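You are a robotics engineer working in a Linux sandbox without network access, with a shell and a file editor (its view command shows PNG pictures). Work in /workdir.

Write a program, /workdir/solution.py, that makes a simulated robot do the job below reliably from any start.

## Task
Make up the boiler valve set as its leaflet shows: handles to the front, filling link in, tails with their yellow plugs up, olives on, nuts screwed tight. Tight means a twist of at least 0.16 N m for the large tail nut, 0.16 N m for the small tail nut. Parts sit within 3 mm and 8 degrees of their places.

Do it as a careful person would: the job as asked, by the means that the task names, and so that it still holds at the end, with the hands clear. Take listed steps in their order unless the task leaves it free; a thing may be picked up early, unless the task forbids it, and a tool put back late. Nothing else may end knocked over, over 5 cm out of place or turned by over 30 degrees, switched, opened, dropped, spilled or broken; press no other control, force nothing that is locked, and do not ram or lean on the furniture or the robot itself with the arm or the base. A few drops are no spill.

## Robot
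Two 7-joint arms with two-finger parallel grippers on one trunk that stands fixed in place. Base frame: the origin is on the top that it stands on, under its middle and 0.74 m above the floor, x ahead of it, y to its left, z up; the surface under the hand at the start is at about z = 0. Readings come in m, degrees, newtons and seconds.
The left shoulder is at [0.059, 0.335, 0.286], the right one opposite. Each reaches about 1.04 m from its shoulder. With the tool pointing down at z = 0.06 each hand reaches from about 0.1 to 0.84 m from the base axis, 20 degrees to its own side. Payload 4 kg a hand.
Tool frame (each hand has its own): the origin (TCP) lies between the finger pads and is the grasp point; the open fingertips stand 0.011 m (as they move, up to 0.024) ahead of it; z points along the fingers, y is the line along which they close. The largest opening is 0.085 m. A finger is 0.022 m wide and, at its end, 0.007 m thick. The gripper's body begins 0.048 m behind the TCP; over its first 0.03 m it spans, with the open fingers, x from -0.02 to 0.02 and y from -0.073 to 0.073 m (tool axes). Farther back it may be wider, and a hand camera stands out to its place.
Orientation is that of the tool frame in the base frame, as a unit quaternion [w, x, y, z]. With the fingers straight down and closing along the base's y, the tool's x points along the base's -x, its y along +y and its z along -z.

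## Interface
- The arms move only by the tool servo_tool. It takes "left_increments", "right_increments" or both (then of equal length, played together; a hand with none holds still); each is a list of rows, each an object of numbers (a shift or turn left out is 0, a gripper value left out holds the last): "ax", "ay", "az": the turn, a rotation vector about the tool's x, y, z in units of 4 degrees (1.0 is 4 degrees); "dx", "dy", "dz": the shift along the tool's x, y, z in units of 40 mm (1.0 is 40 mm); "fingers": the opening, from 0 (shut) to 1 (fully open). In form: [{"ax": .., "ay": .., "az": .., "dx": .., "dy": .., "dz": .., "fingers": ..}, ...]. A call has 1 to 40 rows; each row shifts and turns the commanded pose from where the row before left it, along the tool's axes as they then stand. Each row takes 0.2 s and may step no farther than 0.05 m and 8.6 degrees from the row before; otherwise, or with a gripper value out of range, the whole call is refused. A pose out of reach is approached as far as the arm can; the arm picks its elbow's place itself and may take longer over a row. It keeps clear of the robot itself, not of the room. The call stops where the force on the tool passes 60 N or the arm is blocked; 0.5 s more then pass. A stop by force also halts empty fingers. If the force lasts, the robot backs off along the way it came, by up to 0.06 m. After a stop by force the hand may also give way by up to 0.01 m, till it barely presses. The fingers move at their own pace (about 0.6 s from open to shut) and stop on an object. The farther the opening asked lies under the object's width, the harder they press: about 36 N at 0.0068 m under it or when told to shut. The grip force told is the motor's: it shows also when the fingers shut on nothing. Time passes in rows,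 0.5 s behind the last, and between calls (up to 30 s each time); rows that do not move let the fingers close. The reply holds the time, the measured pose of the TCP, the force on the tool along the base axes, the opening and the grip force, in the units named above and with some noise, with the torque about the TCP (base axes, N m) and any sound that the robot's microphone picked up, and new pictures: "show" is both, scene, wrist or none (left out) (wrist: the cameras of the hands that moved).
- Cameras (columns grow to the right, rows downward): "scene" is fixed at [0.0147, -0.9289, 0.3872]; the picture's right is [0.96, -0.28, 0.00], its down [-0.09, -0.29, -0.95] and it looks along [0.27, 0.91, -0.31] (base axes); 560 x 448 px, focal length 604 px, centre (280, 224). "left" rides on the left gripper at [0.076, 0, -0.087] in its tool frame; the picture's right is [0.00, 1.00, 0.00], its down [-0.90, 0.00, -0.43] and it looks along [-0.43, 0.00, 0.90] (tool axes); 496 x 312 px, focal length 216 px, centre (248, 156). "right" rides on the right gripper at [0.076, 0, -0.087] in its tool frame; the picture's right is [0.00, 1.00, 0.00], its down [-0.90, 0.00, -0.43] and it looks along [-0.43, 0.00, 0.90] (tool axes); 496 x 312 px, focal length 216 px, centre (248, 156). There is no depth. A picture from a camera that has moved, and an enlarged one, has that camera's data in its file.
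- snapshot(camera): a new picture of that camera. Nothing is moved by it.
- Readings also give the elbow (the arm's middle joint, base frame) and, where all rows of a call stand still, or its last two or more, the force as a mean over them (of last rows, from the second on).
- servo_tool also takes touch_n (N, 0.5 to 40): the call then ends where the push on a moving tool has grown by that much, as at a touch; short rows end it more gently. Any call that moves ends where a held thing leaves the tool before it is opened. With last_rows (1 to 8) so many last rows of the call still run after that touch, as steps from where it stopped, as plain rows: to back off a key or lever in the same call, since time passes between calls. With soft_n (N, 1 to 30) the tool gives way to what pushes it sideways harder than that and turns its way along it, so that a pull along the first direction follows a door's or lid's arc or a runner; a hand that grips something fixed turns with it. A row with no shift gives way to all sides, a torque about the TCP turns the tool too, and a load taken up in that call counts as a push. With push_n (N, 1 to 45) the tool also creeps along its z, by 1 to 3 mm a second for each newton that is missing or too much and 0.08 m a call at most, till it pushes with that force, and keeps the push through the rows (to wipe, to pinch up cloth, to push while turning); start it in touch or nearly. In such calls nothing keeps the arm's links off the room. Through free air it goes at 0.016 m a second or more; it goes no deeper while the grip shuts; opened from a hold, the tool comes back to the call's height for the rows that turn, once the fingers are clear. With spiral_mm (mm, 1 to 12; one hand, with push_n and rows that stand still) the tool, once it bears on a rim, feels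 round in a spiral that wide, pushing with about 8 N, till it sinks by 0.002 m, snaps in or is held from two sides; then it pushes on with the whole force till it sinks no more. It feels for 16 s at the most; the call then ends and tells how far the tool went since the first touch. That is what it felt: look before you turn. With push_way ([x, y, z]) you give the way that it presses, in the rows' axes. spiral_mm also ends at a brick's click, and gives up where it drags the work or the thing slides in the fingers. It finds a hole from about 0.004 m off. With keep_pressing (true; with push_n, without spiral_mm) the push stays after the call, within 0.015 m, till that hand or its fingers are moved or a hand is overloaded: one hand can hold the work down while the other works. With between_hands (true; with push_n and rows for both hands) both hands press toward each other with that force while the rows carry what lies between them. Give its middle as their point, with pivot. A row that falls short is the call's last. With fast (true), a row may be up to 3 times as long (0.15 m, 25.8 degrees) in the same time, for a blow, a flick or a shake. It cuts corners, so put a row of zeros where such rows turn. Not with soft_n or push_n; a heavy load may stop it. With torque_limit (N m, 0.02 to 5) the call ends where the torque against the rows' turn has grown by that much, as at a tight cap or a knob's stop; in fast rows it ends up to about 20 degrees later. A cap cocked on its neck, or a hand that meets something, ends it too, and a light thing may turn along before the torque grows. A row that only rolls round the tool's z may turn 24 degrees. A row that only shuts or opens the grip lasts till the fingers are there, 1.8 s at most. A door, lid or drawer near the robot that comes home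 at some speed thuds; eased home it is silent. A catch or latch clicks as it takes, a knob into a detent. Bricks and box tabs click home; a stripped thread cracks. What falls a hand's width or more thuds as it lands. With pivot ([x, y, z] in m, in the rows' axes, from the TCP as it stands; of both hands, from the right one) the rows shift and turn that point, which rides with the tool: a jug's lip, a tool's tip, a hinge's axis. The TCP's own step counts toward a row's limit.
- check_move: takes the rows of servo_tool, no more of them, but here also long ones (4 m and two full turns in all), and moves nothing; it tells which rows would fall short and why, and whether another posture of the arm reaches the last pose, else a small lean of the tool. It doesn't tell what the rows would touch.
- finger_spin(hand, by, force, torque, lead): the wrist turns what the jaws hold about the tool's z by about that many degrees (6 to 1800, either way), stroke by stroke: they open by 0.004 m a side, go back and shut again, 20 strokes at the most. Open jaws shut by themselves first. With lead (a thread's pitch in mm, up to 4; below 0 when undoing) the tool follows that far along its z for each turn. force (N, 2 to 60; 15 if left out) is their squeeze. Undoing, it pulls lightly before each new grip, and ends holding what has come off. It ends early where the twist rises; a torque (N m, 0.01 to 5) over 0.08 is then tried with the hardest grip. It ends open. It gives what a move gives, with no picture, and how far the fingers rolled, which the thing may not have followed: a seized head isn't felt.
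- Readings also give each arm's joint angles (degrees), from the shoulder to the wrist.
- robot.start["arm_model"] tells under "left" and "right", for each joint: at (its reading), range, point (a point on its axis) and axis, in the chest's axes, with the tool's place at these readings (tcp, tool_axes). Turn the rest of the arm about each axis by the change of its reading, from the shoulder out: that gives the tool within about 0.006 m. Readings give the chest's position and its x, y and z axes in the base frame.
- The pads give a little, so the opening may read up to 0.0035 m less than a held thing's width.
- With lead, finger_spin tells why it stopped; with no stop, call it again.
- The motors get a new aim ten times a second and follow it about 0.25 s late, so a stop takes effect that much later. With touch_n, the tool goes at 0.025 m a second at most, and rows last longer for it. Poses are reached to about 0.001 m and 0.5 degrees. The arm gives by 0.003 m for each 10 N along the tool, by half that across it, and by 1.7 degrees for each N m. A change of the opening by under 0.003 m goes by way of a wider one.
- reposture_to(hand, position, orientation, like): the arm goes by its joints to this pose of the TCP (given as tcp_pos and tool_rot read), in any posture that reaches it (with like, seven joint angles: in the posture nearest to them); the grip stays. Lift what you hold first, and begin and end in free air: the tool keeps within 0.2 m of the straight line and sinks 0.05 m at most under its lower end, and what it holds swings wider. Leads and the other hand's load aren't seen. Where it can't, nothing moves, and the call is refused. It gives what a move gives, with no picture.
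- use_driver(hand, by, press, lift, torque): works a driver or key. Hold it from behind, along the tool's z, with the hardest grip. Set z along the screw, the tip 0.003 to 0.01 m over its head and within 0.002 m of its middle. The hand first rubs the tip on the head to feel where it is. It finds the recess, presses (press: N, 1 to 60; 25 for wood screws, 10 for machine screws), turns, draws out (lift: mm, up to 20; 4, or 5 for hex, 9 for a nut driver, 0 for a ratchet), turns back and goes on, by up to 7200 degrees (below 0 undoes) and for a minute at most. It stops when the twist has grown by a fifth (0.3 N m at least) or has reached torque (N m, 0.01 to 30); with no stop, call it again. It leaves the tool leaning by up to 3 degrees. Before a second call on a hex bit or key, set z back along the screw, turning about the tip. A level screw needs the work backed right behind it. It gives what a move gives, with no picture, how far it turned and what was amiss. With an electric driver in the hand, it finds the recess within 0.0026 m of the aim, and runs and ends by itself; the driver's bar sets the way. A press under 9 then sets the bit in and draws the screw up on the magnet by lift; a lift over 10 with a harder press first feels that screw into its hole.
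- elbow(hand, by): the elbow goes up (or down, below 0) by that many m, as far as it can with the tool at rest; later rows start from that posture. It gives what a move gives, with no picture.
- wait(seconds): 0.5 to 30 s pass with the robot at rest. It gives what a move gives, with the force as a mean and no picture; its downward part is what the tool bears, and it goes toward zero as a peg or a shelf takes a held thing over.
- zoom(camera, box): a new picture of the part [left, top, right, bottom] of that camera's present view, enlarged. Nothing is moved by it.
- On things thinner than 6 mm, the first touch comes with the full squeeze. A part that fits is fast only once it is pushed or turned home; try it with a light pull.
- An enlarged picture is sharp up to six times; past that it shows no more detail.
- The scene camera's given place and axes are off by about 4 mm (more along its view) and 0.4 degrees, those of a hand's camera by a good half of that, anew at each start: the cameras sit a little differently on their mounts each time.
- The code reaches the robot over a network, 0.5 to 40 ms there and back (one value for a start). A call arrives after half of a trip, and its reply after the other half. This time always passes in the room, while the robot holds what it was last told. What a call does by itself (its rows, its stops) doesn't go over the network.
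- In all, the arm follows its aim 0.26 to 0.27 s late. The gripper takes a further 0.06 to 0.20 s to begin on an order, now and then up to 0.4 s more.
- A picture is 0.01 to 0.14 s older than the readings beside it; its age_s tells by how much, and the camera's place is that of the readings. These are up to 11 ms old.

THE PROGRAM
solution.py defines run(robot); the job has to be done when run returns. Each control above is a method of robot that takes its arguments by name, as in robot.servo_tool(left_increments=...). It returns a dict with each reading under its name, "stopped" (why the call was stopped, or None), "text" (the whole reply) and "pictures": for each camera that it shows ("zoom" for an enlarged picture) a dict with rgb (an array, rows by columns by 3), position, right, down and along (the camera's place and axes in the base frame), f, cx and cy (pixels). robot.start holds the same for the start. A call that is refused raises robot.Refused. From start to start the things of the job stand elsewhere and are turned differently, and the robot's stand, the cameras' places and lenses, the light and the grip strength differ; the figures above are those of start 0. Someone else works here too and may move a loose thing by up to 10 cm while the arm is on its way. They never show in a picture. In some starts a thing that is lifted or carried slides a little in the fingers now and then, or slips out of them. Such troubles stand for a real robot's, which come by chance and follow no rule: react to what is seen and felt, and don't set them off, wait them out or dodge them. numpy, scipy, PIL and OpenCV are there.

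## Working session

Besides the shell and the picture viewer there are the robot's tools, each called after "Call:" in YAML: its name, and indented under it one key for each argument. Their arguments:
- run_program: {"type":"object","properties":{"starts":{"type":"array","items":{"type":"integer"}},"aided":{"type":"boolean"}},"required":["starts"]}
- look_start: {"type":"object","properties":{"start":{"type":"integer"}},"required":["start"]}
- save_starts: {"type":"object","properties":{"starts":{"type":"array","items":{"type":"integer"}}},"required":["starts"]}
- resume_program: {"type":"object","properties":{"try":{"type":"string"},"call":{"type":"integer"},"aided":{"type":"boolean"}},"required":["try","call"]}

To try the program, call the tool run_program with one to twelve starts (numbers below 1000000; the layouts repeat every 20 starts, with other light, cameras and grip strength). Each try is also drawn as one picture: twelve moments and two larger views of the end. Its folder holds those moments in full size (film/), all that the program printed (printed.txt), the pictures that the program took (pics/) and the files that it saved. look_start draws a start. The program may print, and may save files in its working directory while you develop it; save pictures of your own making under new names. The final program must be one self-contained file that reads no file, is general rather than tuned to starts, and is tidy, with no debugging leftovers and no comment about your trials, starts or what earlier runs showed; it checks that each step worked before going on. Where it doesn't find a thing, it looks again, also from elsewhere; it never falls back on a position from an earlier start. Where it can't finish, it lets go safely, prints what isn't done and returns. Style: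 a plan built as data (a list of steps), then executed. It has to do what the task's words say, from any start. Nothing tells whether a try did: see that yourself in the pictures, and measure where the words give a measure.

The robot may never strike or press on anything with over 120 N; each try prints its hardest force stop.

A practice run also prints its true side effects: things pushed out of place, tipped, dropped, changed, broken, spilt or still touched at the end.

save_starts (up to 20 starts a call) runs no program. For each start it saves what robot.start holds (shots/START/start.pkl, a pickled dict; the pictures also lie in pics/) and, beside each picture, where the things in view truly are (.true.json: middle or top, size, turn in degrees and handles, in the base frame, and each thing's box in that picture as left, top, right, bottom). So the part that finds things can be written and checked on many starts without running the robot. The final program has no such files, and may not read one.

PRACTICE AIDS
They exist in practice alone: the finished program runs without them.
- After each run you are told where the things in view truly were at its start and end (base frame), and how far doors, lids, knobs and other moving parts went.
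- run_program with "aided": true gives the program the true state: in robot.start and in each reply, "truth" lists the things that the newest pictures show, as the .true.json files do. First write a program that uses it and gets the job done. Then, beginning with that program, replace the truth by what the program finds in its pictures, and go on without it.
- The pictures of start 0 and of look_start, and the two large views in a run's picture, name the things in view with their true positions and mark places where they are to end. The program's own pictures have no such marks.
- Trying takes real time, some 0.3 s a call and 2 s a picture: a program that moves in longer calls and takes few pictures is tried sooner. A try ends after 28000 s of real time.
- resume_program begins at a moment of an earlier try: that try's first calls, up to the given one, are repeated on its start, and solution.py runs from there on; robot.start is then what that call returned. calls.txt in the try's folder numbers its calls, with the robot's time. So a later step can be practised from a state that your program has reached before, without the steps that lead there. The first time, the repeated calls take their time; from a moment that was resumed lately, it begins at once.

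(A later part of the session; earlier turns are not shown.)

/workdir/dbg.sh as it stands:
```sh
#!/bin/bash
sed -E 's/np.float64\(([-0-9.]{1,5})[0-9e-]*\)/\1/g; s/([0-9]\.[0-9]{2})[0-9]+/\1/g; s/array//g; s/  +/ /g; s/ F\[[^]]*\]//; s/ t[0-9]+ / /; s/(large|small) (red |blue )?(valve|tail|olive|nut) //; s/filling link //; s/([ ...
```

```bash
cd /workdir && cat parts/60_job.py
```

```text
# ---------------------------------------------------------------- the job

@dataclass(frozen=True)
class Step:
    part: Part
    station: int

    def __str__(self):
        return f"{self.part.name} at place {self.station + 1}"


VALVES = (valve("large", "red"), valve("small", "red"), valve("small", "blue"), valve("large", "blue"))
SIZES = ("large", "small", "small", "large")
PLAN = ([Step(part, station) for station, part in enumerate(VALVES)] + [Step(LINK, 2)]
        + [Step(make(size), station) for make in (tail, olive, nut) for station, size in enumerate(SIZES)])

ATTEMPTS = 8
PALM = 0.0481
RUN_DOWN, NUT_TIGHT_TOP = 1380, 0.1132
TORQUES = (0.25, 0.25, 0.22, 0.22, 0.2, 0.2)
LOOK_POINT = np.array([0.03, 0.0, 0.062])
LOOKOUTS = ((0.34, 0.24), (0.26, 0.33), (0.34, 0.42))
CALIBRATION_POSES = ((180, 0.13, -0.02), (90, 0.17, -0.01), (0, 0.13, -0.02), (0, 0.2, 0.04), (-80, 0.17, -0.01))
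NUDGES = np.array([(0, 0, 0), (-1.5, 0, 0), (1.5, 0, 0), (0, 1.2, 0), (0, -1.2, 0), (-3, 0, 0), (3, 0, 0)]) * MM
# How much narrower than a part the fingers may close on it, and how far the hand may lean to stand it on the table.
SLACK = {"valve": 0.007, "link": 0.0035, "tail": 0.0035, "olive": 0.0015, "nut": 0.0035}
LEANS = {"valve": (-55, 55), "link": (-40, 55), "tail": (-55, 55), "olive": (-28, 46), "nut": (-28, 46)}
# Boxes (x, y from the jig; half sizes; height) that cover the wall, the leaning leaflet and the crate.
SURROUNDINGS = ((0.6, 0, 0.2, 2, 2), (0.29, -0.04, 0.12, 0.25, 0.07), (0.305, -0.04, 0.1, 0.25, 0.14),
                (0.32, -0.04, 0.08, 0.25, 0.21), (0.34, -0.04, 0.065, 0.25, 0.27), (0.15, -0.77, 0.25, 0.285, 0.062))


@dataclass
class Grip:
    """Where the TCP goes to take a part, the tool's axes, and how wide the part is there."""
    place: np.ndarray
    axes: np.ndarray
    width: float

    def unlike(self, other):
        """About how far the fingers stand from where they do in the other grip."""
        fingers = np.linalg.norm(self.axes[:, 2] - other.axes[:, 2])
        closing = np.linalg.norm(np.cross(self.axes[:, 1], other.axes[:, 1]))
        return np.linalg.norm(self.place - other.place) + 0.04 * fingers + 0.03 * closing


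@dataclass
class Hold:
    """A held part with its top and axes in the tool's frame."""
    part: Part
    place: np.ndarray
    axes: np.ndarray

    def balls(self):
        radius = 0.03 if self.part.handle else self.part.width / 2
        depths = self.part.length / 2 + max(self.part.length / 2 - radius, 0) * np.linspace(-1, 1, 5)
        return np.c_[self.place - depths[:, None] * self.axes[:, 2], np.full(5, radius)]


def grip_at(tips, axes, floor, width):
    """The grip that brings the fingertips here. Where they would touch the floor, their lower corners come nearer."""
    slope = axes[2, 0]
    lowest = floor + FINGER_WIDTH / 2 * abs(slope) + MM
    if abs(slope) > 0.15:
        tips = tips + axes[:, 0] * np.clip(max(lowest - tips[2], 0) / slope, -0.006, 0.006)
    return Grip(at_height(tips, max(tips[2], lowest)) - axes[:, 2] * fingertip(width), axes, width)


def opening_for(grip):
    """Wide enough for a hexagon's corners too."""
    return min(1.16 * grip.width + 0.01, FULL_OPENING)


def standing_pitch(axis):
    """The pitch at which the hand holds a part upright whose axis lies this way in the tool's frame."""
    return float(np.degrees(np.arctan2(axis[0], -axis[2])))


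def fallen_grips(part, seen, axes):
    """The grips that a hand with these axes has on a part in any pose, the one nearest to its top first."""
    axis, fingers = seen.axes[:, 2], axes[:, 2]
    if part is LINK:
        depth, width = (COLLARS_DEPTH, COLLARS_WIDTH) if abs(axes[:, 1] @ seen.axes[:, 1]) > 0.7 else (0, part.width)
        return [grip_at(seen.top - axis * depth + fingers * 0.008, axes, max(seen.top[2] - 0.0095, 0), width)]
    floor = max(Shape(part).lowest(seen.top, axis), 0) + 0.5 * MM
    if not part.tall:
        return [grip_at(seen.top - axis * 0.55 * part.length + fingers * 0.004, axes, floor, part.width)]
    along, back = axis @ fingers, FINGER_WIDTH / 2 * abs(axis @ axes[:, 0])
    return [grip_at(seen.top - axis * (cover + 0.007 * along - back) + fingers * 0.007, axes, floor, width)
            for cover, width in part.grips[:0 if along > 0.5 else 1 if along < -0.5 else None]]


def fits_fingers(part, opening):
    """Whether fingers at this opening can be holding the part."""
    return opening > part.width - SLACK[part.family]


class Job:
    def __init__(self, robot):
        shared = {"reply": robot.start}
        self.left, self.right = Arm(robot, "left", shared), Arm(robot, "right", shared)
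        self.jig = self.origin = None
        self.tops = [(JIG_TOP, circle(radius - 0.3 * MM)) for radius in HOLE_RADII]
        self.hold = None
        self.surveys, self.benches, self.stood = {}, {}, {}
        self.taken, self.failed, self.in_doubt = [], [], set()
        self.falls = {step.part: [] for step in PLAN}

    def debug(self, *what):
        pass

    # getting about

    def park(self, arm):
        place = np.array([0.40, 0.55 * arm.way, 0.32])
        if apart(arm.tcp, place) > 0.01:
            arm.cross(place, down(0), FULL_OPENING / 2)

    def take_turn(self, arm):
        self.park(self.left if arm is self.right else self.right)

    def picture_from(self, arm, x, y):
        arm.cross(arm.lookout(x, y), down(0, 15), None if self.hold else FULL_OPENING)
        return arm.picture()

    def find_jig(self, arm):
        for x, y in ((0.3, 0.0), (0.36, 0.1), (0.36, -0.1), (0.24, 0.0)):
            jig = spot_jig(self.picture_from(arm, x, y), self.tops)
            if jig is not None:
                self.jig = jig
                return
        raise Trouble("the jig is not to be seen")

    def get_ready(self, arm):
        """Finds the jig, and how this hand's camera sits, from views of the jig's holes."""
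        self.take_turn(arm)
        for left in reversed(range(3)):
            try:
                if self.jig is None:
                    self.find_jig(arm)
                views = []
                for yaw, height, offset in CALIBRATION_POSES:
                    yaw *= -arm.way
                    go = arm.move if views else arm.cross
                    go(at_height(self.jig.middle + heading(yaw) * offset, height), down(yaw), FULL_OPENING)
                    views.append(arm.picture())
                arm.mount, self.jig = calibrate(views, self.jig)
                self.origin = self.jig.middle if self.origin is None else self.origin
                return
            except Trouble:
                self.jig = None
                if not left:
                    raise

    def room(self, place, axes, width, load=None):
        """The least gap that the hand and its load keep from the surroundings, the jig and what stands in it."""
        balls = np.vstack([hand_balls(width)] + ([load.balls()] if load else []))
        middles, radii = place + balls[:, :3] @ axes.T, balls[:, 3]
        boxes = [(self.origin[0] + x, self.origin[1] + y, *size) for x, y, *size in SURROUNDINGS]
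        for station, (height, _) in enumerate(self.tops):
            boxes += [(*self.jig.hole(station)[:2], *size)
                      for size in ((0.024, 0.04, JIG_TOP), (0.035, 0.018, min(height, PORT_TOP)), (0.012, 0.012, height))]
        boxes = np.array(boxes)[:, None]
        outside = np.dstack([np.abs(middles[:, :2] - boxes[..., :2]) - boxes[..., 2:4], middles[:, 2] - boxes[..., 4]])
        gaps = np.linalg.norm(np.maximum(outside, 0), axis=-1) - radii
        return min(gaps.min(), (middles[:, 2] - radii)[balls[:, 2] < -0.04].min())

    def carry(self, arm, place, axes, lowest):
        """Takes the held part over to the place, no higher than it takes to keep clear."""
        for height in np.arange(lowest, 0.31, 0.015):
            path = arm.line(at_height(place, height), axes, 0.015, start=(at_height(arm.aim[0], height), arm.aim[1]))
            if min(self.room(*pose, arm.width, self.hold) for pose in path) > -MM:
                break
        self.debug("carry", arm, self.hold.part, None, (height - lowest) * 1000)
        arm.travel(place, axes, height)
        self.check_hold(arm)

    def bench(self, arm, near=None):
        """A bare patch of table behind the board on this arm's side; the last one, if the part to be moved is there."""
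        if near is None or not self.on_bench(arm, near):
            wish = at_height(self.origin + (0.22, 0.37 * arm.way - 0.01, 0), 0.0)
            self.benches[arm] = clear_spot(self.picture_from(arm, *wish[:2]), wish)
        return self.benches[arm]

    def on_bench(self, arm, point):
        return arm in self.benches and apart(point, self.benches[arm]) < 0.065

    # finding

    def find(self, arm, part, thorough):
        """Place, yaw and grip of an upright part of this kind, from a close look. A fallen one is first stood up."""
        for _ in range(5):
            for seen, examined in self.likely(arm, part, thorough):
                failures = len(self.failures(seen.top))
                if seen.tilt < 10 and failures < (4 if examined else 2):
                    found = failures < 2 and self.look_closely(arm, part, seen) or examined and (seen.top, seen.yaw)
                    if found and (grip := self.usual_grip(arm, part, *found)):
                        return *found, grip
                if examined and failures < 6 and self.rescue(arm, part, seen):
                    break
            else:
                raise Missing(f"the {part.name} is not to be seen" + " standing on its board" * (not thorough))
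        raise Trouble(f"the {part.name} does not stand up")

    def failures(self, top):
        return [grip for place, grip in self.failed if np.linalg.norm(place - top) < 0.01]

    def best_grip(self, options, top, least_room):
        """Of grips with their costs, the cheapest that has room and is unlike those that have failed at this place.
        Gives its whole cost too; the grip is None if there is none."""
        best, failures = (1000, None), self.failures(top)
        for cost, grip in sorted(options, key=lambda option: option[0]):
            cost += sum(70 * np.exp(-(grip.unlike(other) / 0.018) ** 2) for other in failures)
            if cost < best[0] and (room := self.room(grip.place, grip.axes, opening_for(grip))) > least_room:
                best = min(best, (cost + 6 * max(0, 6 - room / MM), grip), key=lambda option: option[0])
        return best

    def usual_grip(self, arm, part, place, yaw):
        """The best grip from above in which an upright part can be fitted; None if none has reach and room."""
        outward = arm.outward(place)
        first, step, wish = {"valve": (outward + np.clip(wrap(yaw - outward), -165, 165), 360, 0), "link": (yaw + 90, 180, 90),
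                             "nut": (yaw, 60, outward)}.get(part.family, (0, 30, 0))
        floor = SUPPORTS[-1] if abs(place[2] - part.waiting) < MM else place[2] - part.length
        options = []
        for facing in first + np.arange(0, 360, step):
            pitch = arm.least_pitch(place, facing, 20 if part.family == "nut" else 34)
            if pitch is not None:
                axes = down(facing, pitch)
                grip = grip_at(place + (axes[:, 2] - UP) * part.cover / 2, axes, floor, part.width)
                options.append((abs(wrap(facing - wish)) / 4 + abs(pitch) / 2, grip))
        return self.best_grip(options, place, -0.004)[1]

    def look_closely(self, arm, part, seen):
        grip = self.usual_grip(arm, part, seen.top, seen.yaw if part is LINK else 0)
        if grip is None:
            return None
        place, opening = seen.top - grip.axes @ LOOK_POINT, part.width + 0.02
        room = self.room(place, grip.axes, opening)
        if room < 0:
            return None
        arm.cross(place if room > 0.015 else at_height(place, CROSSING), grip.axes, opening)
        if room <= 0.015 and arm.move(place, step=0.01, touch_n=6):
            arm.move(at_height(arm.aim[0], CROSSING), step=0.02)
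            return None
        view = arm.close_up(seen.top, 0.045 if part.family in ("valve", "link") else 0.03)
        found = recognise(view, part, seen.top, seen.yaw, 0.008)
        self.debug("confirm", arm, part, None, (seen.top * 1000, found))
        return found

    def likely(self, arm, part, thorough):
        """Sightings of such a part, and whether each was examined: where one was stood or fell, on its board, there once
        more, and then ever farther afield. Unless the search is thorough, it keeps to the board and falls at the jig."""
        def around(points):
            return ((seen, True) for point in points for seen in self.strays(arm, part, point))

        way = 1 if part.family in ("valve", "link") else -1
        falls = [point for point in self.falls[part] if thorough or abs(point[1] - self.jig.middle[1]) < 0.15]
        board = ((seen, False) for _ in range(2) for seen in self.surveyed(arm, part, way))
        afield = [self.origin + (x, y * way, 0) for y in (0.3, 0.08, 0.5, -0.14) for x in (0, 0.17, -0.18, 0.31) if thorough]
        afield.sort(key=lambda point: min((apart(point, fall) for fall in falls), default=0))
        stood = [(self.stood.pop(part), False)] if part in self.stood else []
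        return chain(stood, around(falls[:3]), board, around(afield))

    def surveyed(self, arm, part, way):
        """Where such a part may stand on the board on this side. Pictures in which none was found are not kept."""
        if way not in self.surveys:
            self.surveys[way] = [self.picture_from(arm, x, y * way) for x, y in LOOKOUTS]
            self.taken = []
        for seen in candidates(part, self.surveys[way], np.array([0.33, 0.33 * way, part.waiting]), (0.22, 0.3)):
            if self.is_loose(part, seen.top) and all(apart(seen.top, gone) > 0.008 for gone in self.taken):
                yield seen
        self.surveys.pop(way, None)

    def note_fall(self, part, point):
        self.falls[part] = [point] + [fall for fall in self.falls[part] if apart(fall, point) > 0.05]
        self.surveys = {}

    def is_loose(self, part, point):
        """Whether such a part here would not be one of those already fitted."""
        return point[2] < 0.03 or all(apart(point, self.jig.hole(station)) > 0.04
                                      for station, (height, _) in enumerate(self.tops) if height > part.fitted - 0.003)

    def inspect(self, arm, point, radius):
        """Enlarged pictures of the point from three sides."""
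        views = []
        for dx, dy in ((-0.03, 0.14), (-0.18, 0.0), (-0.03, -0.14)):
            place = arm.lookout(point[0] + dx, point[1] + dy)
            arm.cross(place, down(0, np.clip(100 * place[0] - 22, 15, 26) if point[0] > place[0] else 0), FULL_OPENING)
            views.append(arm.close_up(point, radius))
        return views

    def strays(self, arm, part, point):
        """Parts of this kind near the point in whatever pose, each borne out by a second look."""
< truncated lines 296-414 >
...      middle = at_height(bench, upright * part.length / 2 + np.sqrt(max(0, 1 - upright ** 2)) * part.width / 2)
        options = []
        for yaw in arm.yaw + np.arange(-180, 180, 15):
            axes = down(yaw, pitch)
            place = middle - axes @ (self.hold.place - axis * part.length / 2)
            rest = Sighting(place + axes @ self.hold.place, axes @ self.hold.axes, 1.0)
            cost = abs(wrap(yaw - arm.yaw)) / 10 + 3 * max(0, 10 - self.room(place, axes, arm.width + 0.02, self.hold) / MM)
            if not all(arm.reaches(point, yaw, pitch) for point in (place, at_height(place, 0.22))):
                cost += 5000
            elif rest.tilt > 45:
                cost += self.rescue_grip(arm, part, rest)[0]
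            options.append((cost, place, axes, rest))
        return min(options, key=lambda option: option[0])[1:]

    def measure_sag(self, arm):
        """Sees how far a long part that is held aslant has swung and slid in the fingers, and notes its new pose."""
        part, (tcp, tool) = self.hold.part, arm.pose()
        middle = tcp + tool @ (self.hold.place - self.hold.axes[:, 2] * part.length / 2)
        swings, slides = np.array(list(product(np.arange(-45, 46, 1.5), np.arange(-4, 18)))).T
        turns, pivot = from_rotvec(swings[:, None] * (0, 1, 0)), np.array([0, 0, fingertip(part.width) - 0.008])
        axes = turns @ self.hold.axes
        places = pivot + turns @ (self.hold.place - pivot) - slides[:, None] * MM * axes[:, :, 2]
        scores = Shape(part).likeness([arm.close_up(middle, 0.06)], middle, 0.7 * MM)(tcp + places @ tool.T, tool @ axes)
        best = np.argmax(scores - 0.002 * np.abs(swings))
        self.debug("sag", arm, part, self.hold, (swings[best], slides[best], round(scores[best], 2)))
        self.hold = Hold(part, places[best], axes[best])

    def set_down(self, arm, bench):
        part = self.hold.part
        place, axes, rest = self.pose_on(arm, bench)
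        self.carry(arm, place + UP * (0.05 if part.handle and rest.tilt > 45 else 0.025), axes, part.waiting + part.length + 0.03)
        if part.tall and rest.tilt < 45 and standing_pitch(self.hold.axes[:, 2]) < -15:
            self.measure_sag(arm)
            place, axes, rest = self.pose_on(arm, bench)
            arm.move(place + UP * 0.025, axes)
        arm.move(place - UP * 0.008, step=0.003, touch_n=3)
        self.debug("set down", arm, part, self.hold, (round(standing_pitch(self.hold.axes[:, 2])), round(bearing(axes[:, 0])), (arm.tcp - place) * 1000))
        self.hold = None
        if rest.tilt < 30:
            self.stood[part] = Sighting(at_height(bench, part.length), turn(UP, rest.yaw), 1.0)
        self.note_fall(part, bench)
        width = arm.width
        arm.play([], width + 0.004, rest=3)
        arm.fingers(width + 0.02)
        self.withdraw(arm)

    def withdraw(self, arm):
        """Draws the fingers back from what is between them, and takes the hand up."""
        arm.move(arm.aim[0] - arm.aim[1][:, 2] * 0.045, step=0.015)
        arm.move(at_height(arm.aim[0], max(arm.aim[0][2], 0.22)), step=0.025)

    def let_go(self, arm, part):
        """After trouble: sets a part that is still held down on the bench, and takes the hand up."""
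        arm.aim, self.surveys = arm.pose(), {}
        arm.play([], rest=3)
        if self.hold and fits_fingers(part, arm.width):
            if not arm.move(arm.aim[0] + UP * max(0.0, 0.225 - arm.aim[0][2]), step=0.005, touch_n=15):
                self.check_hold(arm)
                self.set_down(arm, self.bench(arm))
        if self.hold:
            self.hold = None
            self.note_fall(part, arm.tcp)
        if arm.tcp[2] < 0.215:
            if arm.reading("gripper_force") > 8:
                arm.fingers(arm.width + 0.01)
            self.withdraw(arm)

    # fitting

    def target(self, step):
        """The middle of the opening or the top that takes this step's part, and its outline."""
        if step.part.family == "link":
            middle = (self.jig.hole(2) + self.jig.hole(3)) / 2 + heading(self.jig.yaw) * PORT_BEHIND
            return at_height(middle, PORT_TOP), joined(rings(*PORT_RIM).moved((0, y, 0)) for y in (-0.033, 0.033))
        height, outline = self.tops[step.station]
        return at_height(self.jig.hole(step.station), height), outline

    def pose_over(self, point, gap, yaw):
        """The hand's pose that holds the part upright with its foot this far above the point."""
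        axes = turn(UP, yaw) @ self.hold.axes.T
        return point + UP * (self.hold.part.length + gap) - axes @ self.hold.place, axes

    def sight_target(self, arm, step):
        """Brings the part near its place and looks at that closely. Gives the place and the yaw for the part."""
        part = step.part
        clear = 0.14 if part.tall else max(0.115, *(height for height, _ in self.tops)) + 0.012
        for again in (False, True):
            if again:
                self.find_jig(arm)
            point, outline = self.target(step)
            yaw = self.jig.yaw + 90 * (part.family == "nut")
            place, axes = self.pose_over(at_height(point - heading(yaw) * 0.04, clear), 0, yaw)
            self.carry(arm, place, axes, place[2])
            view = arm.close_up(point, 0.05 if part.family == "link" else 0.025)
            point, seen_yaw, score = match_level([view], outline, point, 0.006, self.jig.yaw, 4 * (part.family == "link"))
            self.debug("target", arm, part, self.hold, (point * 1000, seen_yaw, score))
            if score > 0.4:
                yaw = seen_yaw if part.family == "link" else yaw
                arm.move(*self.pose_over(at_height(point, clear), 0, yaw))
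                return point, yaw
        raise Trouble(f"the place for the {part.name} is not to be seen")

    def fit(self, arm, step):
        """Lowers the held part into its place; where it meets the rim, tries again a little to one side."""
        part = step.part
        point, yaw = self.sight_target(arm, step)
        depth = point[2] + part.length - part.fitted
        on_tail = part.family in ("olive", "nut")
        for nudge in NUDGES:
            self.check_hold(arm)
            if not self.measure_slide(arm) and on_tail and nudge.any():
                raise Trouble(f"the {part.name} sits askew in the fingers")
            arm.move(*self.pose_over(point, 0.014, yaw), step=0.01)
            hover, axes = self.pose_over(point + turn(UP, yaw) @ nudge, 0.005, yaw)
            arm.move(hover + UP * MM, step=0.004)
            arm.settle(hover, axes, 0.4 * MM)
            self.debug("hover", arm, part, self.hold)
            for force in (5, 8, 12):
                poses = [arm.aim]
                if part.family == "olive" and force == 5:
                    poses += arm.line(arm.aim[0] - UP * 0.016, step=1.2 * MM)
                poses += arm.line(at_height(arm.aim[0], hover[2] - depth - 0.008), step=0.003, start=poses[-1])
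                arm.play(poses[1:], touch_n=force)
                self.check_hold(arm)
                sunk = hover[2] - 0.005 - arm.tcp[2]
                self.debug("down", arm, part, None, (depth - sunk) * 1000)
                if sunk < 0.004 or depth - sunk < (0.009 if on_tail else 0.002):
                    break
            if depth - sunk < (0.012 if on_tail else 0.004):
                self.hold = None
                arm.fingers(part.width + 0.008)
                return point, yaw
            arm.move(at_height(arm.aim[0], hover[2] + 0.006), step=0.005, touch_n=15)
        raise Trouble(f"the {part.name} does not go home")

    def is_seated(self, arm, step, point):
        """Whether a look from above shows the valve, link or tail standing home over this point."""
        part = step.part
        top = at_height(point, part.fitted)
        axes = down(self.jig.yaw + 90 * (part.family == "link"))
        place = top - axes @ LOOK_POINT
        arm.move(at_height(arm.aim[0], max(arm.aim[0][2], place[2])), step=0.02)
        arm.travel(place, axes, arm.aim[0][2], part.width + 0.02)
        found = recognise(arm.close_up(top, 0.045), part, top, self.jig.yaw, 0.008)
        self.debug("seated", arm, part, None, found and ((found[0] - top) * 1000, found[1] - self.jig.yaw))
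        return bool(found) and apart(found[0], top) < (0.005 if part.family == "tail" else 0.002) and (
            abs(wrap(found[1] - self.jig.yaw)) < 7)

    def feels(self, arm, part, point):
        """Whether the fingers, going down astride the tail under this point, feel the olive or nut round its foot."""
        height, axes = (0.1055, down(self.jig.yaw, -28)) if part.family == "olive" else (0.111, down(self.jig.yaw))
        grip = at_height(point, height) - axes[:, 2] * fingertip(part.width)
        arm.travel(at_height(grip, max(arm.aim[0][2], 0.145)), axes, 0.145)
        arm.move(grip, step=0.005, touch_n=5)
        felt = fits_fingers(part, arm.fingers(0))
        self.debug("felt", arm, part, None, felt)
        if felt and part.family == "nut":
            arm.play(arm.rolling(arm.yaw - 35, 5), rest=1, torque_limit=TORQUES[0])
        arm.fingers(part.width + 0.008)
        arm.move(at_height(arm.aim[0], 0.205), step=0.02)
        return felt

    def found_in_place(self, arm, step):
        """After trouble at the jig: the place and yaw of the step's part if it is there after all, else None."""
        part = step.part
        point, outline = self.target(step)
        if part.family not in ("olive", "nut"):
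            axes = down(self.jig.yaw + 90 * (part.family == "link"))
            arm.cross(at_height(point, CROSSING), axes, part.width + 0.02)
            return (point, self.jig.yaw) if self.is_seated(arm, step, point) else None
        arm.cross(point + UP * 0.055, down(self.jig.yaw), part.width + 0.01)
        point, _, score = match_level([arm.close_up(point, 0.025)], outline, point, 0.006)
        if score < 0.4:
            self.find_jig(arm)
            raise Trouble(f"the place for the {part.name} is not to be seen")
        return (point, arm.yaw) if self.feels(arm, part, point) else None

    def tighten(self, arm, part, top, yaw):
        """Screws the nut down stroke by stroke, with the tail between the fingers, and then slowly up to the torque."""
        opening, turned, met, torques = part.width + 0.006, 0.0, False, list(TORQUES)
        while torques:
            slow = met or turned > RUN_DOWN - 30
            start = self.jig.yaw + 100 if slow else arm.outward(top) + 120
            start += wrap(yaw - start, 60)
            high = top - UP * (PALM - 0.028)
            arm.play(arm.line(high, down(yaw), step=0.015), opening)
            arm.play(arm.rolling(start) + arm.line(top - UP * (PALM - 0.005), start=(high, down(start)), step=0.012))
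            arm.settle(top - UP * (PALM - 0.002), down(start), 0.6 * MM)
            arm.move(at_height(arm.aim[0], arm.aim[0][2] + top[2] - PALM - 1.5 * MM * slow - arm.tcp[2]))
            arm.fingers(0)
            end = start - (100 if slow else min(240, RUN_DOWN - turned))
            stop = arm.play(arm.rolling(end, 3 if slow else 20), rest=1, torque_limit=torques.pop(0) if slow else TORQUES[0])
            met, on_nut, yaw = "torque" in (stop or ""), arm.width > part.width - 0.003, arm.yaw
            turned += start - yaw
            self.debug("stroke", arm, part, None, (round(turned), (stop or "")[:70]))
            arm.fingers(opening)
            if slow and met and on_nut:
                break
        else:
            raise Trouble(f"the {part.name} does not come tight")
        arm.move(at_height(top, 0.205), step=0.02)
        point = at_height(top, NUT_TIGHT_TOP)
        place, _, score = match_level([arm.close_up(point, 0.025)], outline_of(part), point, 0.005)
        self.debug("tight", arm, part, None, ((place - point) * 1000, score))
        if score > 0.3 and apart(place, point) > 2 * MM:
            raise Trouble(f"the {part.name} binds before it is down")

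    # the steps

    def attempt(self, arm, step, thorough):
        part = step.part
        self.take_turn(arm)
        placed = self.found_in_place(arm, step) if step in self.in_doubt else None
        self.in_doubt.discard(step)
        if not placed:
            self.pick(arm, part, *self.find(arm, part, thorough))
            placed = self.fit(arm, step)
            if not (part.family == "nut" or (self.feels(arm, part, placed[0]) if part.family == "olive"
                                             else self.is_seated(arm, step, placed[0]))):
                self.note_fall(part, placed[0])
                raise Trouble(f"the {part.name} is not in its place")
        if part.family == "nut":
            self.tighten(arm, part, *placed)
        elif part.tall:
            self.tops[step.station] = (part.fitted, outline_of(part))

    def carry_out(self, step, thorough):
        """Does the step, and again as long as it fails and the part is to be had. True if it is done."""
        arm = self.left if step.part.family == "valve" or step.part is LINK and thorough else self.right
        self.failed = []
        for _ in range(ATTEMPTS if thorough else ATTEMPTS // 2):
            try:
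                self.attempt(arm, step, thorough)
                return True
            except Trouble as trouble:
                print(f"{step}: {trouble}")
                self.debug("trouble", arm, step.part, None, trouble)
                if apart(arm.tcp, self.jig.hole(step.station)) < 0.08:
                    self.in_doubt.add(step)
                self.recover(arm, step.part)
                if isinstance(trouble, Missing):
                    break
        return False

    def recover(self, arm, part):
        for _ in range(3):
            try:
                return self.let_go(arm, part)
            except Trouble as trouble:
                print(f"while letting go: {trouble}")
                if arm.tcp[2] > 0.19:
                    arm.repose(arm.lookout(arm.tcp[0] + 0.1, arm.tcp[1]), down(0))


def run(robot):
    """Works through the plan. Within one of the leaflet's stages, a step whose part has gone astray waits till last."""
    job = Job(robot)
    left_to_do = list(PLAN)
    try:
        for arm in (job.right, job.left):
            job.get_ready(arm)
        for family, stage in groupby(PLAN, key=lambda step: step.part.family):
            for thorough, step in product((False, True, True), stage):
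                if step in left_to_do and job.carry_out(step, thorough):
                    left_to_do.remove(step)
            if any(step.part.family == family for step in left_to_do):
                break
    except Trouble as trouble:
        print(trouble)
    for arm in (job.left, job.right):
        try:
            job.park(arm)
        except Trouble as trouble:
            print(trouble)
    print("Not done: " + ", ".join(map(str, left_to_do)) if left_to_do else "The valve set is made up.")
```

```bash
cd /workdir && sed -n 294,416p parts/60_job.py
```

```text
    def strays(self, arm, part, point):
        """Parts of this kind near the point in whatever pose, each borne out by a second look."""
        def wanted(place):
            return self.is_loose(part, place)

        views = self.inspect(arm, at_height(point, 0.03), 0.125)
        found = (link_sightings(views, point, wanted) if part is LINK else
                 tall_sightings(part, views, wanted) if part.tall else small_sightings(part, views, point, wanted))
        self.debug("strays", arm, part, None, (point * 1000, [(s.top * 1000, round(s.tilt), round(s.score, 2)) for s in found]))
        for seen in found:
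            middle = seen.top - seen.axes[:, 2] * part.length / 2
            views = self.inspect(arm, middle, 0.06 if part.length > 0.03 else 0.02 + part.length / 2)
            seen = examine(part, views, seen) if part.length > 0.03 else identify(part, views, middle)
            self.debug("examined", arm, part, None, seen and (seen.top * 1000, round(seen.tilt), round(seen.score, 2)))
            if seen and seen.tilt < (20 if part is LINK else 10):
                height = min(upright_heights(part), key=lambda z: abs(z - seen.top[2]))
                seen.top[2] = height if abs(height - seen.top[2]) < 0.004 else seen.top[2]
                seen.axes = turn(UP, seen.yaw)
            if seen and wanted(seen.top):
                yield seen

    # handling

    def take(self, arm, part, top, axes, grip, approach):
        """Comes in on the part from the approach, feeling its way, shuts the fingers and eases the part off its seat."""
        self.failed.append((top, grip))
        blocked = arm.move(approach, step=0.01, touch_n=6) if np.linalg.norm(arm.aim[0] - approach) > MM else False
        touched = blocked or arm.move(grip.place + UP * MM, step=0.005, touch_n=6)
        if touched and np.linalg.norm(arm.tcp - grip.place) > min(0.006, part.cover / 2):
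            raise Trouble(f"something is in the way of the {part.name}")
        if touched:
            arm.move(arm.aim[0] + UP * MM)
        else:
            arm.settle(grip.place, grip.axes, 0.6 * MM)
        opening = arm.fingers(0)
        if not fits_fingers(part, opening) or opening > 1.2 * grip.width:
            self.failed.append((top, grip))
            self.note_fall(part, top)
            raise Trouble(f"the fingers did not close on the {part.name}")
        self.failed.pop()
        self.taken.append(top)
        tcp, tool = arm.pose()
        self.hold = Hold(part, tool.T @ (top - tcp) * (1, 0, 1), tool.T @ axes)
        self.debug("gripped", arm, part, self.hold)
        if part.family == "olive":
            arm.move(arm.aim[0] + UP * 0.004, step=0.4 * MM)
        arm.move(arm.aim[0] + UP * 0.014, step=0.005, touch_n=6 if part.family == "valve" else 3.5)
        self.check_hold(arm)

    def check_hold(self, arm):
        if not fits_fingers(self.hold.part, arm.width):
            raise Trouble(f"the {self.hold.part.name} slipped out of the fingers")

    def pick(self, arm, part, place, yaw, grip):
        above = grip.place + UP * (part.cover + 0.006)
        opening = part.width + (0.02 if part.length > 0.03 else 0.012)
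        if apart(arm.aim[0], above) > 0.06:
            arm.cross(above + UP * 0.04, grip.axes, opening)
        arm.travel(above, grip.axes, above[2], opening)
        yaw = yaw if part.family == "valve" else bearing(grip.axes[:, 0]) - 90 * (part is LINK)
        self.take(arm, part, place, turn(UP, yaw), grip, above)

    def measure_slide(self, arm):
        """Sees how far the held part has slid down in the fingers and notes its new place. False if it is not seen."""
        part, (tcp, axes) = self.hold.part, arm.pose()
        least, most = -4, min(part.cover / MM, 28)
        top = tcp + axes @ self.hold.place - UP * (least + most) / 2 * MM
        view = arm.close_up(top, 0.045 if part.family == "link" else 0.025)
        best, score = match([view], outline_of(part), lambda rows: (top - rows * MM * UP, (axes @ self.hold.axes)[None]),
                            [(most - least) / 2])
        self.debug("slide", arm, part, None, (best[0] + (least + most) / 2, score))
        if score > 0.33:
            self.hold.place = axes.T @ (top - best[0] * MM * UP - tcp)
        return score > 0.33

    def rescue_grip(self, arm, part, seen):
        """The best grip on a fallen part, and its cost: it leans so as to turn the part upright, as far as that goes.
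        The link is turned by its collars, on the bench alone; from elsewhere it is fetched by its middle."""
        axis, on_bench = seen.axes[:, 2], self.on_bench(arm, seen.top)
        if part is LINK:
            yaws = bearing(seen.axes[:, 1]) + np.arange(0, 360, 90 if seen.tilt > 45 and on_bench else 180)
        elif abs(axis[2]) > 0.95:
            yaws = seen.yaw + np.arange(0, 360, 60 if part.family == "nut" else 30)
        else:
            yaws = bearing(axis), bearing(axis) + 180
        options = []
        for yaw, pitch in product(yaws, range(-28, 55, 2)):
            if not all(arm.reaches(point, yaw, pitch) for point in (seen.top, at_height(seen.top, CROSSING))):
                continue
            needed = standing_pitch(axis @ down(yaw, pitch))
            short = abs(needed - np.clip(needed, *LEANS[part.family]))
            for rank, grip in enumerate(fallen_grips(part, seen, down(yaw, pitch))):
                cost = (45 + 45 * on_bench + 10 * rank if short else needed ** 2 / 125) if part.tall else short
                if part is LINK:
                    cost = 5 * short if grip.width == COLLARS_WIDTH else 150 + abs(pitch)
                options.append((cost + pitch ** 2 / 125 + abs(wrap(yaw - arm.outward(seen.top))) / 20, grip))
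        return self.best_grip(options, seen.top, -0.02)

    def rescue(self, arm, part, seen):
        """Takes a fallen part to the bench and turns it upright there, or nearer to that. False if it is out of reach."""
        grip = self.rescue_grip(arm, part, seen)[1]
        if grip is None:
            return False
        bench = self.bench(arm, seen.top)
        approach = grip.place - grip.axes[:, 2] * 0.04
        arm.cross(at_height(approach, CROSSING), grip.axes, opening_for(grip))
        self.debug("rescue", arm, part, None, (grip.place * 1000, round(bearing(grip.axes[:, 0])), round(np.degrees(np.arcsin(grip.axes[2, 0])))))
        self.take(arm, part, seen.top, seen.axes, grip, approach)
        self.set_down(arm, bench)
        return True

    def pose_on(self, arm, bench):
        """The hand's pose that has the held part on the bench as nearly upright as the hand can lean, and the part's pose
        then. A long part stands or else lies flat; what lies is turned so that it can be raised with the next grip."""
        part, axis = self.hold.part, self.hold.axes[:, 2]
        needed = standing_pitch(axis if abs(axis[1]) < 0.7 else np.cross((0, 1, 0), self.hold.axes[:, 1] / self.hold.axes[0, 1]))
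        pitch = np.clip(needed, *LEANS[part.family])
        if part.tall and abs(needed - pitch) > 4:
            pitch = needed - 90 * np.sign(needed)
        upright = abs(down(0, pitch)[2] @ axis)
        middle = at_height(bench, upright * part.length / 2 + np.sqrt(max(0, 1 - upright ** 2)) * part.width / 2)
        options = []
        for yaw in arm.yaw + np.arange(-180, 180, 15):
```

```bash
cd /workdir && cat parts/10_core.py parts/30_arm.py; cat d2.sh; cat stress.py | head -120
```

```text
"""Makes up the boiler valve set: valves, filling link, tails, olives and nuts, in the leaflet's order."""
from contextlib import suppress
from copy import copy
from dataclasses import dataclass
from functools import cache
from itertools import chain, combinations, groupby, islice, product

import cv2
import numpy as np
from scipy.ndimage import distance_transform_edt, gaussian_filter1d, maximum_filter
from scipy.optimize import least_squares
from scipy.spatial.transform import Rotation

MM = 0.001
UP = np.array([0.0, 0.0, 1.0])


class Trouble(Exception):
    """A step did not come out as it should."""


class Missing(Trouble):
    """A part was looked for everywhere and not found."""


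# ---------------------------------------------------------------- geometry

def turn(axis, degrees):
    axis = np.asarray(axis, float)
    return Rotation.from_rotvec(axis / np.linalg.norm(axis) * np.radians(degrees)).as_matrix()


def down(yaw, pitch=0.0):
    """Tool axes with the fingers down and the camera towards `yaw` degrees, pitched about the closing axis."""
    return turn(UP, yaw) @ np.diag([1.0, -1.0, -1.0]) @ turn((0, 1, 0), pitch)


def heading(degrees):
    return np.array([np.cos(np.radians(degrees)), np.sin(np.radians(degrees)), 0.0])


def bearing(vector):
    return float(np.degrees(np.arctan2(vector[1], vector[0])))


def wrap(degrees, period=360.0):
    return (degrees + period / 2) % period - period / 2


def at_height(point, z):
    return np.array([point[0], point[1], z])


def apart(a, b):
    """Distance seen from above."""
    return float(np.hypot(a[0] - b[0], a[1] - b[1]))


def unit(vectors):
    return vectors / np.maximum(np.linalg.norm(vectors, axis=-1, keepdims=True), 1e-9)


def rotvec(axes):
    return np.degrees(Rotation.from_matrix(axes).as_rotvec())


def from_rotvec(degrees):
    return Rotation.from_rotvec(np.radians(degrees)).as_matrix()


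def yaw_and_lean(axes):
    """Splits tool axes into the turn about the vertical and the lean (a rotation vector) that follows it."""
    across = np.cross(-UP, axes[:, 2])
    lean = from_rotvec(across * np.degrees(np.arccos(np.clip(-axes[2, 2], -1, 1))) / max(np.linalg.norm(across), 1e-9))
    yaw = bearing((lean.T @ axes)[:, 0])
    return yaw, rotvec(down(yaw).T @ axes)


# ---------------------------------------------------------------- arms

FULL_OPENING = 0.085
FINGER_WIDTH = 0.022
UPPER_ARM, FOREARM, WRIST_BACK = 0.42, 0.314, 0.325
CROSSING = 0.26
FINGER_BALLS = np.array([(0, 5, 13, 9), (0, 10, -8, 12), (0, 18, -29, 16)]) * MM
BODY_BALLS = np.array([(0, 42, -50, 20), (0, 50, -77, 23), (0, 0, -65, 22), (76, 0, -87, 26), (0, 0, -115, 42),
                       (0, 0, -170, 48), (0, 0, -240, 50), (0, 0, -325, 62), (0, 0, -400, 62)]) * MM


def fingertip(width):
    """How far the fingertips stand ahead of the TCP at this opening."""
    return 0.024 - 0.0569 + np.sqrt(0.0572 ** 2 - (width / 2 - 0.0058) ** 2)


def hand_balls(width):
    """Balls (middle and radius, in the tool's frame) that fill the hand and the wrist at this opening."""
    half = np.vstack([FINGER_BALLS + (0, width / 2, 0, 0), BODY_BALLS])
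    return np.vstack([half, half * (1, -1, 1, 1)])


class Arm:
    def __init__(self, robot, side, shared):
        self.robot, self.side, self.shared = robot, side, shared
        self.mount = np.zeros(6)
        model = robot.start["arm_model"][side]
        self.way = 1 if side == "left" else -1
        self.shoulder = np.array(model["point"][1]) + np.array(robot.start["chest position"])
        self.aim = self.pose()

    def reading(self, name):
        return self.shared["reply"][f"{self.side}_{name}"]

    def pose(self):
        w, x, y, z = self.reading("tool_rot")
        return np.array(self.reading("tcp_pos")), Rotation.from_quat([x, y, z, w]).as_matrix()

    @property
    def tcp(self):
        return self.pose()[0]

    @property
    def axes(self):
        return self.pose()[1]

    @property
    def width(self):
        return self.reading("width")

    def call(self, name, **arguments):
        try:
            return getattr(self.robot, name)(**arguments)
        except self.robot.Refused as refusal:
            raise Trouble(f"the {self.side} arm refused a move: {refusal}") from refusal

    def act(self, name, **arguments):
        self.shared["reply"] = self.call(name, **arguments)
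        return self.shared["reply"]

    def play(self, poses, width=None, rest=0, **options):
        """Runs through the poses, one row each. Tells whether a limit given in the options ended the move."""
        poses = list(poses)
        poses += [poses[-1] if poses else self.aim] * rest
        for first in range(0, len(poses), 40):
            rows, (place, axes) = [], self.aim
            for next_place, next_axes in poses[first:first + 40]:
                values = np.r_[axes.T @ (next_place - place) / 0.04, rotvec(axes.T @ next_axes) / 4]
                rows.append(dict(zip(("dx", "dy", "dz", "ax", "ay", "az"), map(float, values))))
                if width is not None:
                    rows[-1]["fingers"] = float(np.clip(width / FULL_OPENING, 0, 1))
                place, axes = next_place, next_axes
            reply = self.act("servo_tool", **{f"{self.side}_increments": rows}, **options)
            self.aim = (place, axes)
            if reply["stopped"] or np.linalg.norm(self.tcp - place) > 0.02:
                self.aim = self.pose()
                if reply["stopped"] and {"touch_n", "torque_limit"} & set(options):
                    return reply["stopped"]
                raise Trouble(f"the {self.side} arm did not get through: {reply['stopped'] or 'out of reach'}")
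        return None

    def outward(self, place):
        return bearing(place - self.shoulder)

    def line(self, place, axes=None, step=0.04, swing=7.5, start=None):
        """Poses along a straight line from the present aim; the hand turns the way round that its wrist allows."""
        start = start or self.aim
        ends = []
        for end_place, end_axes in (start, (place, start[1] if axes is None else axes)):
            yaw, lean = yaw_and_lean(end_axes)
            ends.append(np.r_[end_place, self.outward(end_place) + wrap(yaw - self.outward(end_place)), lean])
        way = ends[1] - ends[0]
        count = max(1, int(np.ceil(max(np.linalg.norm(way[:3]) / step, np.linalg.norm(way[3:]) / swing))))
        stages = (ends[0] + way * k / count for k in range(1, count + 1))
        return [(stage[:3], down(stage[3]) @ from_rotvec(stage[4:])) for stage in stages]

    @property
    def yaw(self):
        outward = self.outward(self.tcp)
        return outward + wrap(yaw_and_lean(self.axes)[0] - outward)

    def rolling(self, yaw, step=20):
        """Poses that roll the upright hand from its present aim to this yaw."""
        start = self.yaw + wrap(yaw_and_lean(self.aim[1])[0] - self.yaw)
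        stages = np.linspace(start, yaw, 1 + max(1, int(np.ceil(abs(yaw - start) / step))))
        return [(self.aim[0], down(stage)) for stage in stages[1:]]

    def travel(self, place, axes, height, width=None):
        """Goes up to the height, across, and down to the place."""
        poses = [self.aim]
        if self.aim[0][2] < height - 2 * MM:
            poses += self.line(at_height(self.aim[0], height), step=0.02)
        poses += self.line(at_height(place, max(height, place[2])), axes, start=poses[-1])
        poses += self.line(place, step=0.025, start=poses[-1])
        return self.play(poses[1:], width)

    def repose(self, place, axes):
        """Goes to the pose by the joints, if the arm can, which also brings the elbow back on top."""
        outward, yaw = self.outward(place), yaw_and_lean(axes)[0]
        x, y, z, w = Rotation.from_matrix(axes).as_quat().tolist()
        with suppress(Trouble):
            self.act("reposture_to", hand=self.side, position=place.tolist(), orientation=[w, x, y, z],
                     like=[-self.way * outward, 10, 0, 110, 0, 60, -self.way * wrap(yaw - outward)])
            self.aim = self.pose()

    def cross(self, place, axes, width):
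        """Takes the hand high over to the place."""
        if apart(self.aim[0], place) > 0.15 or abs(self.reading("joint angles")[2]) > 40:
            self.move(at_height(self.aim[0], max(self.aim[0][2], CROSSING)), step=0.03)
            self.repose(at_height(place, max(place[2], CROSSING)), axes)
        return self.travel(place, axes, min(CROSSING, max(self.aim[0][2], place[2])), width)

    def lookout(self, x, y):
        """A place high over the table, as near to this one as the arm goes with ease."""
        out = np.array([np.clip(x, 0.16, 0.5), y, 0.29]) - self.shoulder
        return self.shoulder + out * min(1.0, 0.57 / np.linalg.norm(out))

    def reaches(self, point, yaw, pitch):
        """Whether the wrist would keep clear of the robot and within its reach, neither bent nor turned too far."""
        fingers = down(yaw, pitch)[:, 2]
        wrist = point - fingers * WRIST_BACK
        span = np.linalg.norm(wrist - self.shoulder)
        if not (0.268 < span < 0.68 and wrist[0] > 0.14 and apart(wrist, self.shoulder * (1, -1, 1)) > 0.14):
            return False
        droop = np.degrees(np.arccos((FOREARM ** 2 + span ** 2 - UPPER_ARM ** 2) / (2 * FOREARM * span)))
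        forearm = turn(heading(self.outward(wrist) + 90), droop) @ (wrist - self.shoulder) / span
        return forearm @ fingers > np.cos(np.radians(110)) and abs(wrap(yaw - self.outward(point))) < 166

    def least_pitch(self, point, yaw, most):
        """The least pitch that lets the hand reach the point, or None."""
        return next((pitch for pitch in sorted(range(-most, most + 1, 2), key=abs) if self.reaches(point, yaw, pitch)), None)

    def move(self, place, axes=None, width=None, step=0.04, rest=0, **options):
        return self.play(self.line(np.asarray(place, float), axes, step), width, rest, **options)

    def fingers(self, width):
        self.play([self.aim], width)
        return self.width

    def picture(self):
        self.play([], rest=1, show="wrist")
        return View(self.shared["reply"]["pictures"][self.side], self.tcp, self.width, self.mount)

    def close_up(self, point, radius):
        """An enlarged picture of a ball of this radius about the point."""
        self.play([], rest=1)
        lens = self.robot.start["pictures"][self.side]
        rows, columns = lens["rgb"].shape[:2]
        place, axes = self.pose()
        local = (axes.T @ (point - place) - CAMERA_PLACE - self.mount[:3]) @ CAMERA_AXES
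        pixel = np.array([lens["cx"], lens["cy"]]) + lens["f"] * local[:2] / local[2]
        high = np.clip(lens["f"] * radius * np.linalg.norm(local) / local[2] ** 2, rows / 12, rows / 2)
        half = np.array([high * columns / rows, high])
        pixel = np.clip(pixel, half, np.array([columns, rows]) - half)
        box = [int(round(v)) for v in np.r_[pixel - half, pixel + half]]
        reply = self.call("zoom", camera=self.side, box=box)
        return View(reply["pictures"]["zoom"], place, self.width, self.mount)

    def settle(self, place, axes, within=0.3 * MM, tries=6):
        """Goes to the pose and trims the aim until the hand really stands there, as seen from above."""
        self.move(place, axes, rest=1)
        for _ in range(tries):
            tcp, held = self.pose()
            lean = rotvec(axes @ held.T)
            if apart(place, tcp) < within and np.linalg.norm(lean) < 0.35:
                break
            self.play([(self.aim[0] + 0.6 * (place - tcp), from_rotvec(0.6 * lean) @ self.aim[1])])
#!/bin/bash
# d2.sh run from to [w]: compact debug lines between call numbers
./dbg.sh $1 400 | awk -v a=$2 -v b=$3 '/^#/{n=substr($1,2)+0} /^DROP/{n=$2+0} n>=a&&n<=b' | grep -v "at place [0-9]:" | grep -v -E "^#[0-9]+ (carry|slide|hover|lower) " | sed -E 's/^ +truth/ T/; s/\. ([0-9-])/ \1/g; s/([0-9])\.[0-9]+ /\1 /g; s/ w[0-9]+ \(\[[^]]*\], \[/ [/' | awk '{if($1=="T"){if($0!=last)printf " %s",$0; last=$0} else printf "\n%s",$0}' | cut -c1-${4:-200}
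"""dev: the whole job; the last part of each stage is dropped several times on its way"""
from devrun import *
import re
class Enough(Exception): pass
def run(robot):
    n=int(re.search(r'start(\d+)',os.getcwd()).group(1)); rng=np.random.default_rng(n)
    from stressplan import counts, LIMIT, ODD
    left=dict(counts(n)); robot=instrument(robot); t0=time.time()
    P=main.PLAN; victims={}
    for fam in left:
        idx=[i for i,s in enumerate(P) if s.part.family==fam]; k=int(rng.choice(idx)); s=P.pop(k); P.insert(idx[-1],s); victims[fam]=s
    carry,out,dbg,sight=main.Job.carry,main.Job.carry_out,main.Job.debug,main.Job.sight_target
    def state(part):
        return [(np.round(np.array(t['centre'])*1000).astype(int).tolist(),t['tilt']) for t in robot.truth if t['name']==part_name(part)]
    notes=[]; cur={}
    def debug(self,tag,arm,part,hold,extra=None):
        dbg(self,tag,arm,part,hold,extra)
        if tag in('strays','rescue','sag','confirm'): robot.P('      truth',state(part))
        if tag=='rescue' and cur: cur['r']+=1
        if tag=='strays' and cur and 'tilt' not in cur:
            s=[x for x in state(part) if x[0][2]<75]
            if s: cur['tilt']=max(x[1] for x in s)
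        if robot.n>LIMIT: raise Enough()
    def close(res):
        if cur: notes.append(f"{cur['tag']}@{cur['n']}+{robot.n-cur['n']}/t{cur.get('tilt','-')}/r{cur['r']}{res}"); cur.clear()
    def sight_target(self,arm,step):
        p=step.part; close('')
        if victims.get(p.family) is step and left[p.family]>0:
            left[p.family]-=1
            clear=0.14 if p.tall else max(0.115,*(h for h,_ in self.tops))+0.012
            yaw=self.jig.yaw+90*(p.family=='nut')
            place,axes=self.pose_over(at_height(self.target(step)[0]-heading(yaw)*0.04,clear),0,yaw)
            lift=arm.line(at_height(arm.aim[0],place[2]),step=0.02); across=arm.line(place,axes,start=lift[-1])
            odd=rng.random()<ODD; early=rng.random()<0.5
            poses=lift[:rng.integers(1,len(lift)+1)] if early else lift+across[:1+int(rng.uniform(0,0.85)*len(across))]
            arm.play(poses)
            if odd:
                arm.move(arm.aim[0]+UP*0.02)
                tilt=rng.uniform(8,25) if p.length>0.03 else rng.uniform(20,45)
                arm.move(arm.aim[0],arm.aim[1]@turn((1,0,0) if p.family=='link' else (0,1,0),-tilt if p.tall else tilt))
            arm.play([(arm.aim[0]+UP*0.005,arm.aim[1])],p.width+0.005,rest=3); arm.move(arm.aim[0]+UP*0.02); arm.fingers(0)
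            tag=''.join(w[0] for w in p.name.split())+('o' if odd else 'p')+('L' if early else 'X')
            robot.P('DROP',robot.n,p.name,tag,np.round(arm.tcp*1000)); cur.update(tag=tag,n=robot.n,r=0)
            raise Trouble('dropped')
        return sight(self,arm,step)
    dead=set(); passes={}
    def carry_out(self,step,thorough):
        if step.station in dead or (step.part is LINK and 3 in dead): return True
        ok=out(self,step,thorough); passes[step]=passes.get(step,0)+1
        if not ok and passes[step]==3:
            close('!FAIL'); notes.append('DEAD:'+str(step)); robot.P('DEAD',step)
            if step.part.tall: dead.add(step.station)
            return True
        return ok
    main.Job.debug=debug; main.print=robot.P
    if left:
        main.Job.sight_target=sight_target; main.Job.carry_out=carry_out; main.ATTEMPTS=10
        main.Job.tighten=lambda self,arm,part,top,yaw: arm.move(at_height(top,0.205),step=0.02)
    try: main.run(robot)
    except Exception as e:
        close('?'); print('EXC',robot.n,repr(e)[:200]); robot.P(traceback.format_exc())
    print(*notes,'calls',robot.n,'real %.0f'%(time.time()-t0),'cpu %.0f'%time.process_time())
```

```bash
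cd /workdir && ./d2.sh 034_start77 660 1000 220 | head -60
```

```text
#663 gripped w21 err[ 3 0 12] yaw-91 tilt0
DROP 672 ltoX [254 42 264]
#672 trouble w0 dropped
#678 seated w41 
#691 strays [([257, 49, 26], 80, 0.65), ([291, 42, 12], 158, 0.44), ([294, -130, 4.58], 175, 0.43)]  T [[285, -119, 135], 0), [213, 47, 19], 80)]
#702 examined w85 ([257, 49, 26], 80, 0.72)
#709 rescue w35 ([230, 47, 38], -176, -10)
#716 gripped w21 err[-44 -3 15] yaw-97 tilt80
#721 set down w21 (-90, 109, [-2.07, -0.86, -0.07])
#740 strays [([306, -155, 8.44], 168, 0.47), ([291, 42, 12], 158, 0.43), ([295, 78, 50], 167, 0.42), ([325, -104, 11], 171, 0.39)]  T [[285, -119, 135], 0), [512, -331, 11], 90)]
#753 examined w85 
#768 examined w85 
#783 examined w85 
#796 examined w85 
#807 confirm w42 ([282, -262, 97], None)
#812 confirm w42 ([214, -414, 97], None)
#815 confirm w42 ([214, -302, 97], None)
#820 confirm w42 ([346, -433, 97], None)
#831 confirm w41 ([274, -362, 97], None)
#834 confirm w41 ([281, -262, 97], None)
#837 confirm w41 ([214, -303, 97], None)
#837 trouble w41 the large tail is not to be seen standing on its board
#855 strays [([526, -374, 10], 90, 0.67), ([509, -132, 51], 85, 0.62)]
#870 examined w84 ([526, -374, 10], 90, 0.65)
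#871 rescue w35 ([521, -360, 26], 108, 46)
#878 gripped w21 err[-14 43 15] yaw-162 tilt90
#885 sag w21 (-1.5, 0.0, 0.63) err[ 0 0 -0.1] yaw-58 tilt0  T [[285, -119, 135], 0), [517, -331, 71], 0)]
#887 set down w21 (-43, -102, [1.68, -0.37, 0.54])
#906 strays [([516, -333, 92], 0, 0.67), ([509, -132, 51], 84, 0.61), ([511, -217, 108], 56, 0.54)]  T [[285, -119, 135], 0), [517, -333, 46], 0)]
#921 examined w84 ([516, -333, 91], 0, 0.69)
#922 rescue w35 ([516, -336, 81], -91, -12)
#931 gripped w22 err[ 0 0 -0.1] yaw-58 tilt0
#936 set down w22 (-12, -91, [0.61, -0.88, -0.01])
#955 strays [([515, -330, 92], 0, 0.68), ([509, -132, 50], 85, 0.61), ([511, -217, 108], 55, 0.55)]  T [[285, -119, 135], 0), [516, -330, 46], 0)]
#970 examined w85 ([515, -330, 92], 0, 0.69)
#971 rescue w34 ([516, -334, 82], -78, -14)
#976 gripped w21 err[-0 0 0. ] yaw-58 tilt0
#981 set down w21 (-14, -92, [2.49, -0.65, 0 ])
#1000 strays [([517, -330, 91], 0, 0.66), ([509, -132, 51], 85, 0.61)]  T [[285, -119, 135], 0), [517, -331, 46], 0)]
```

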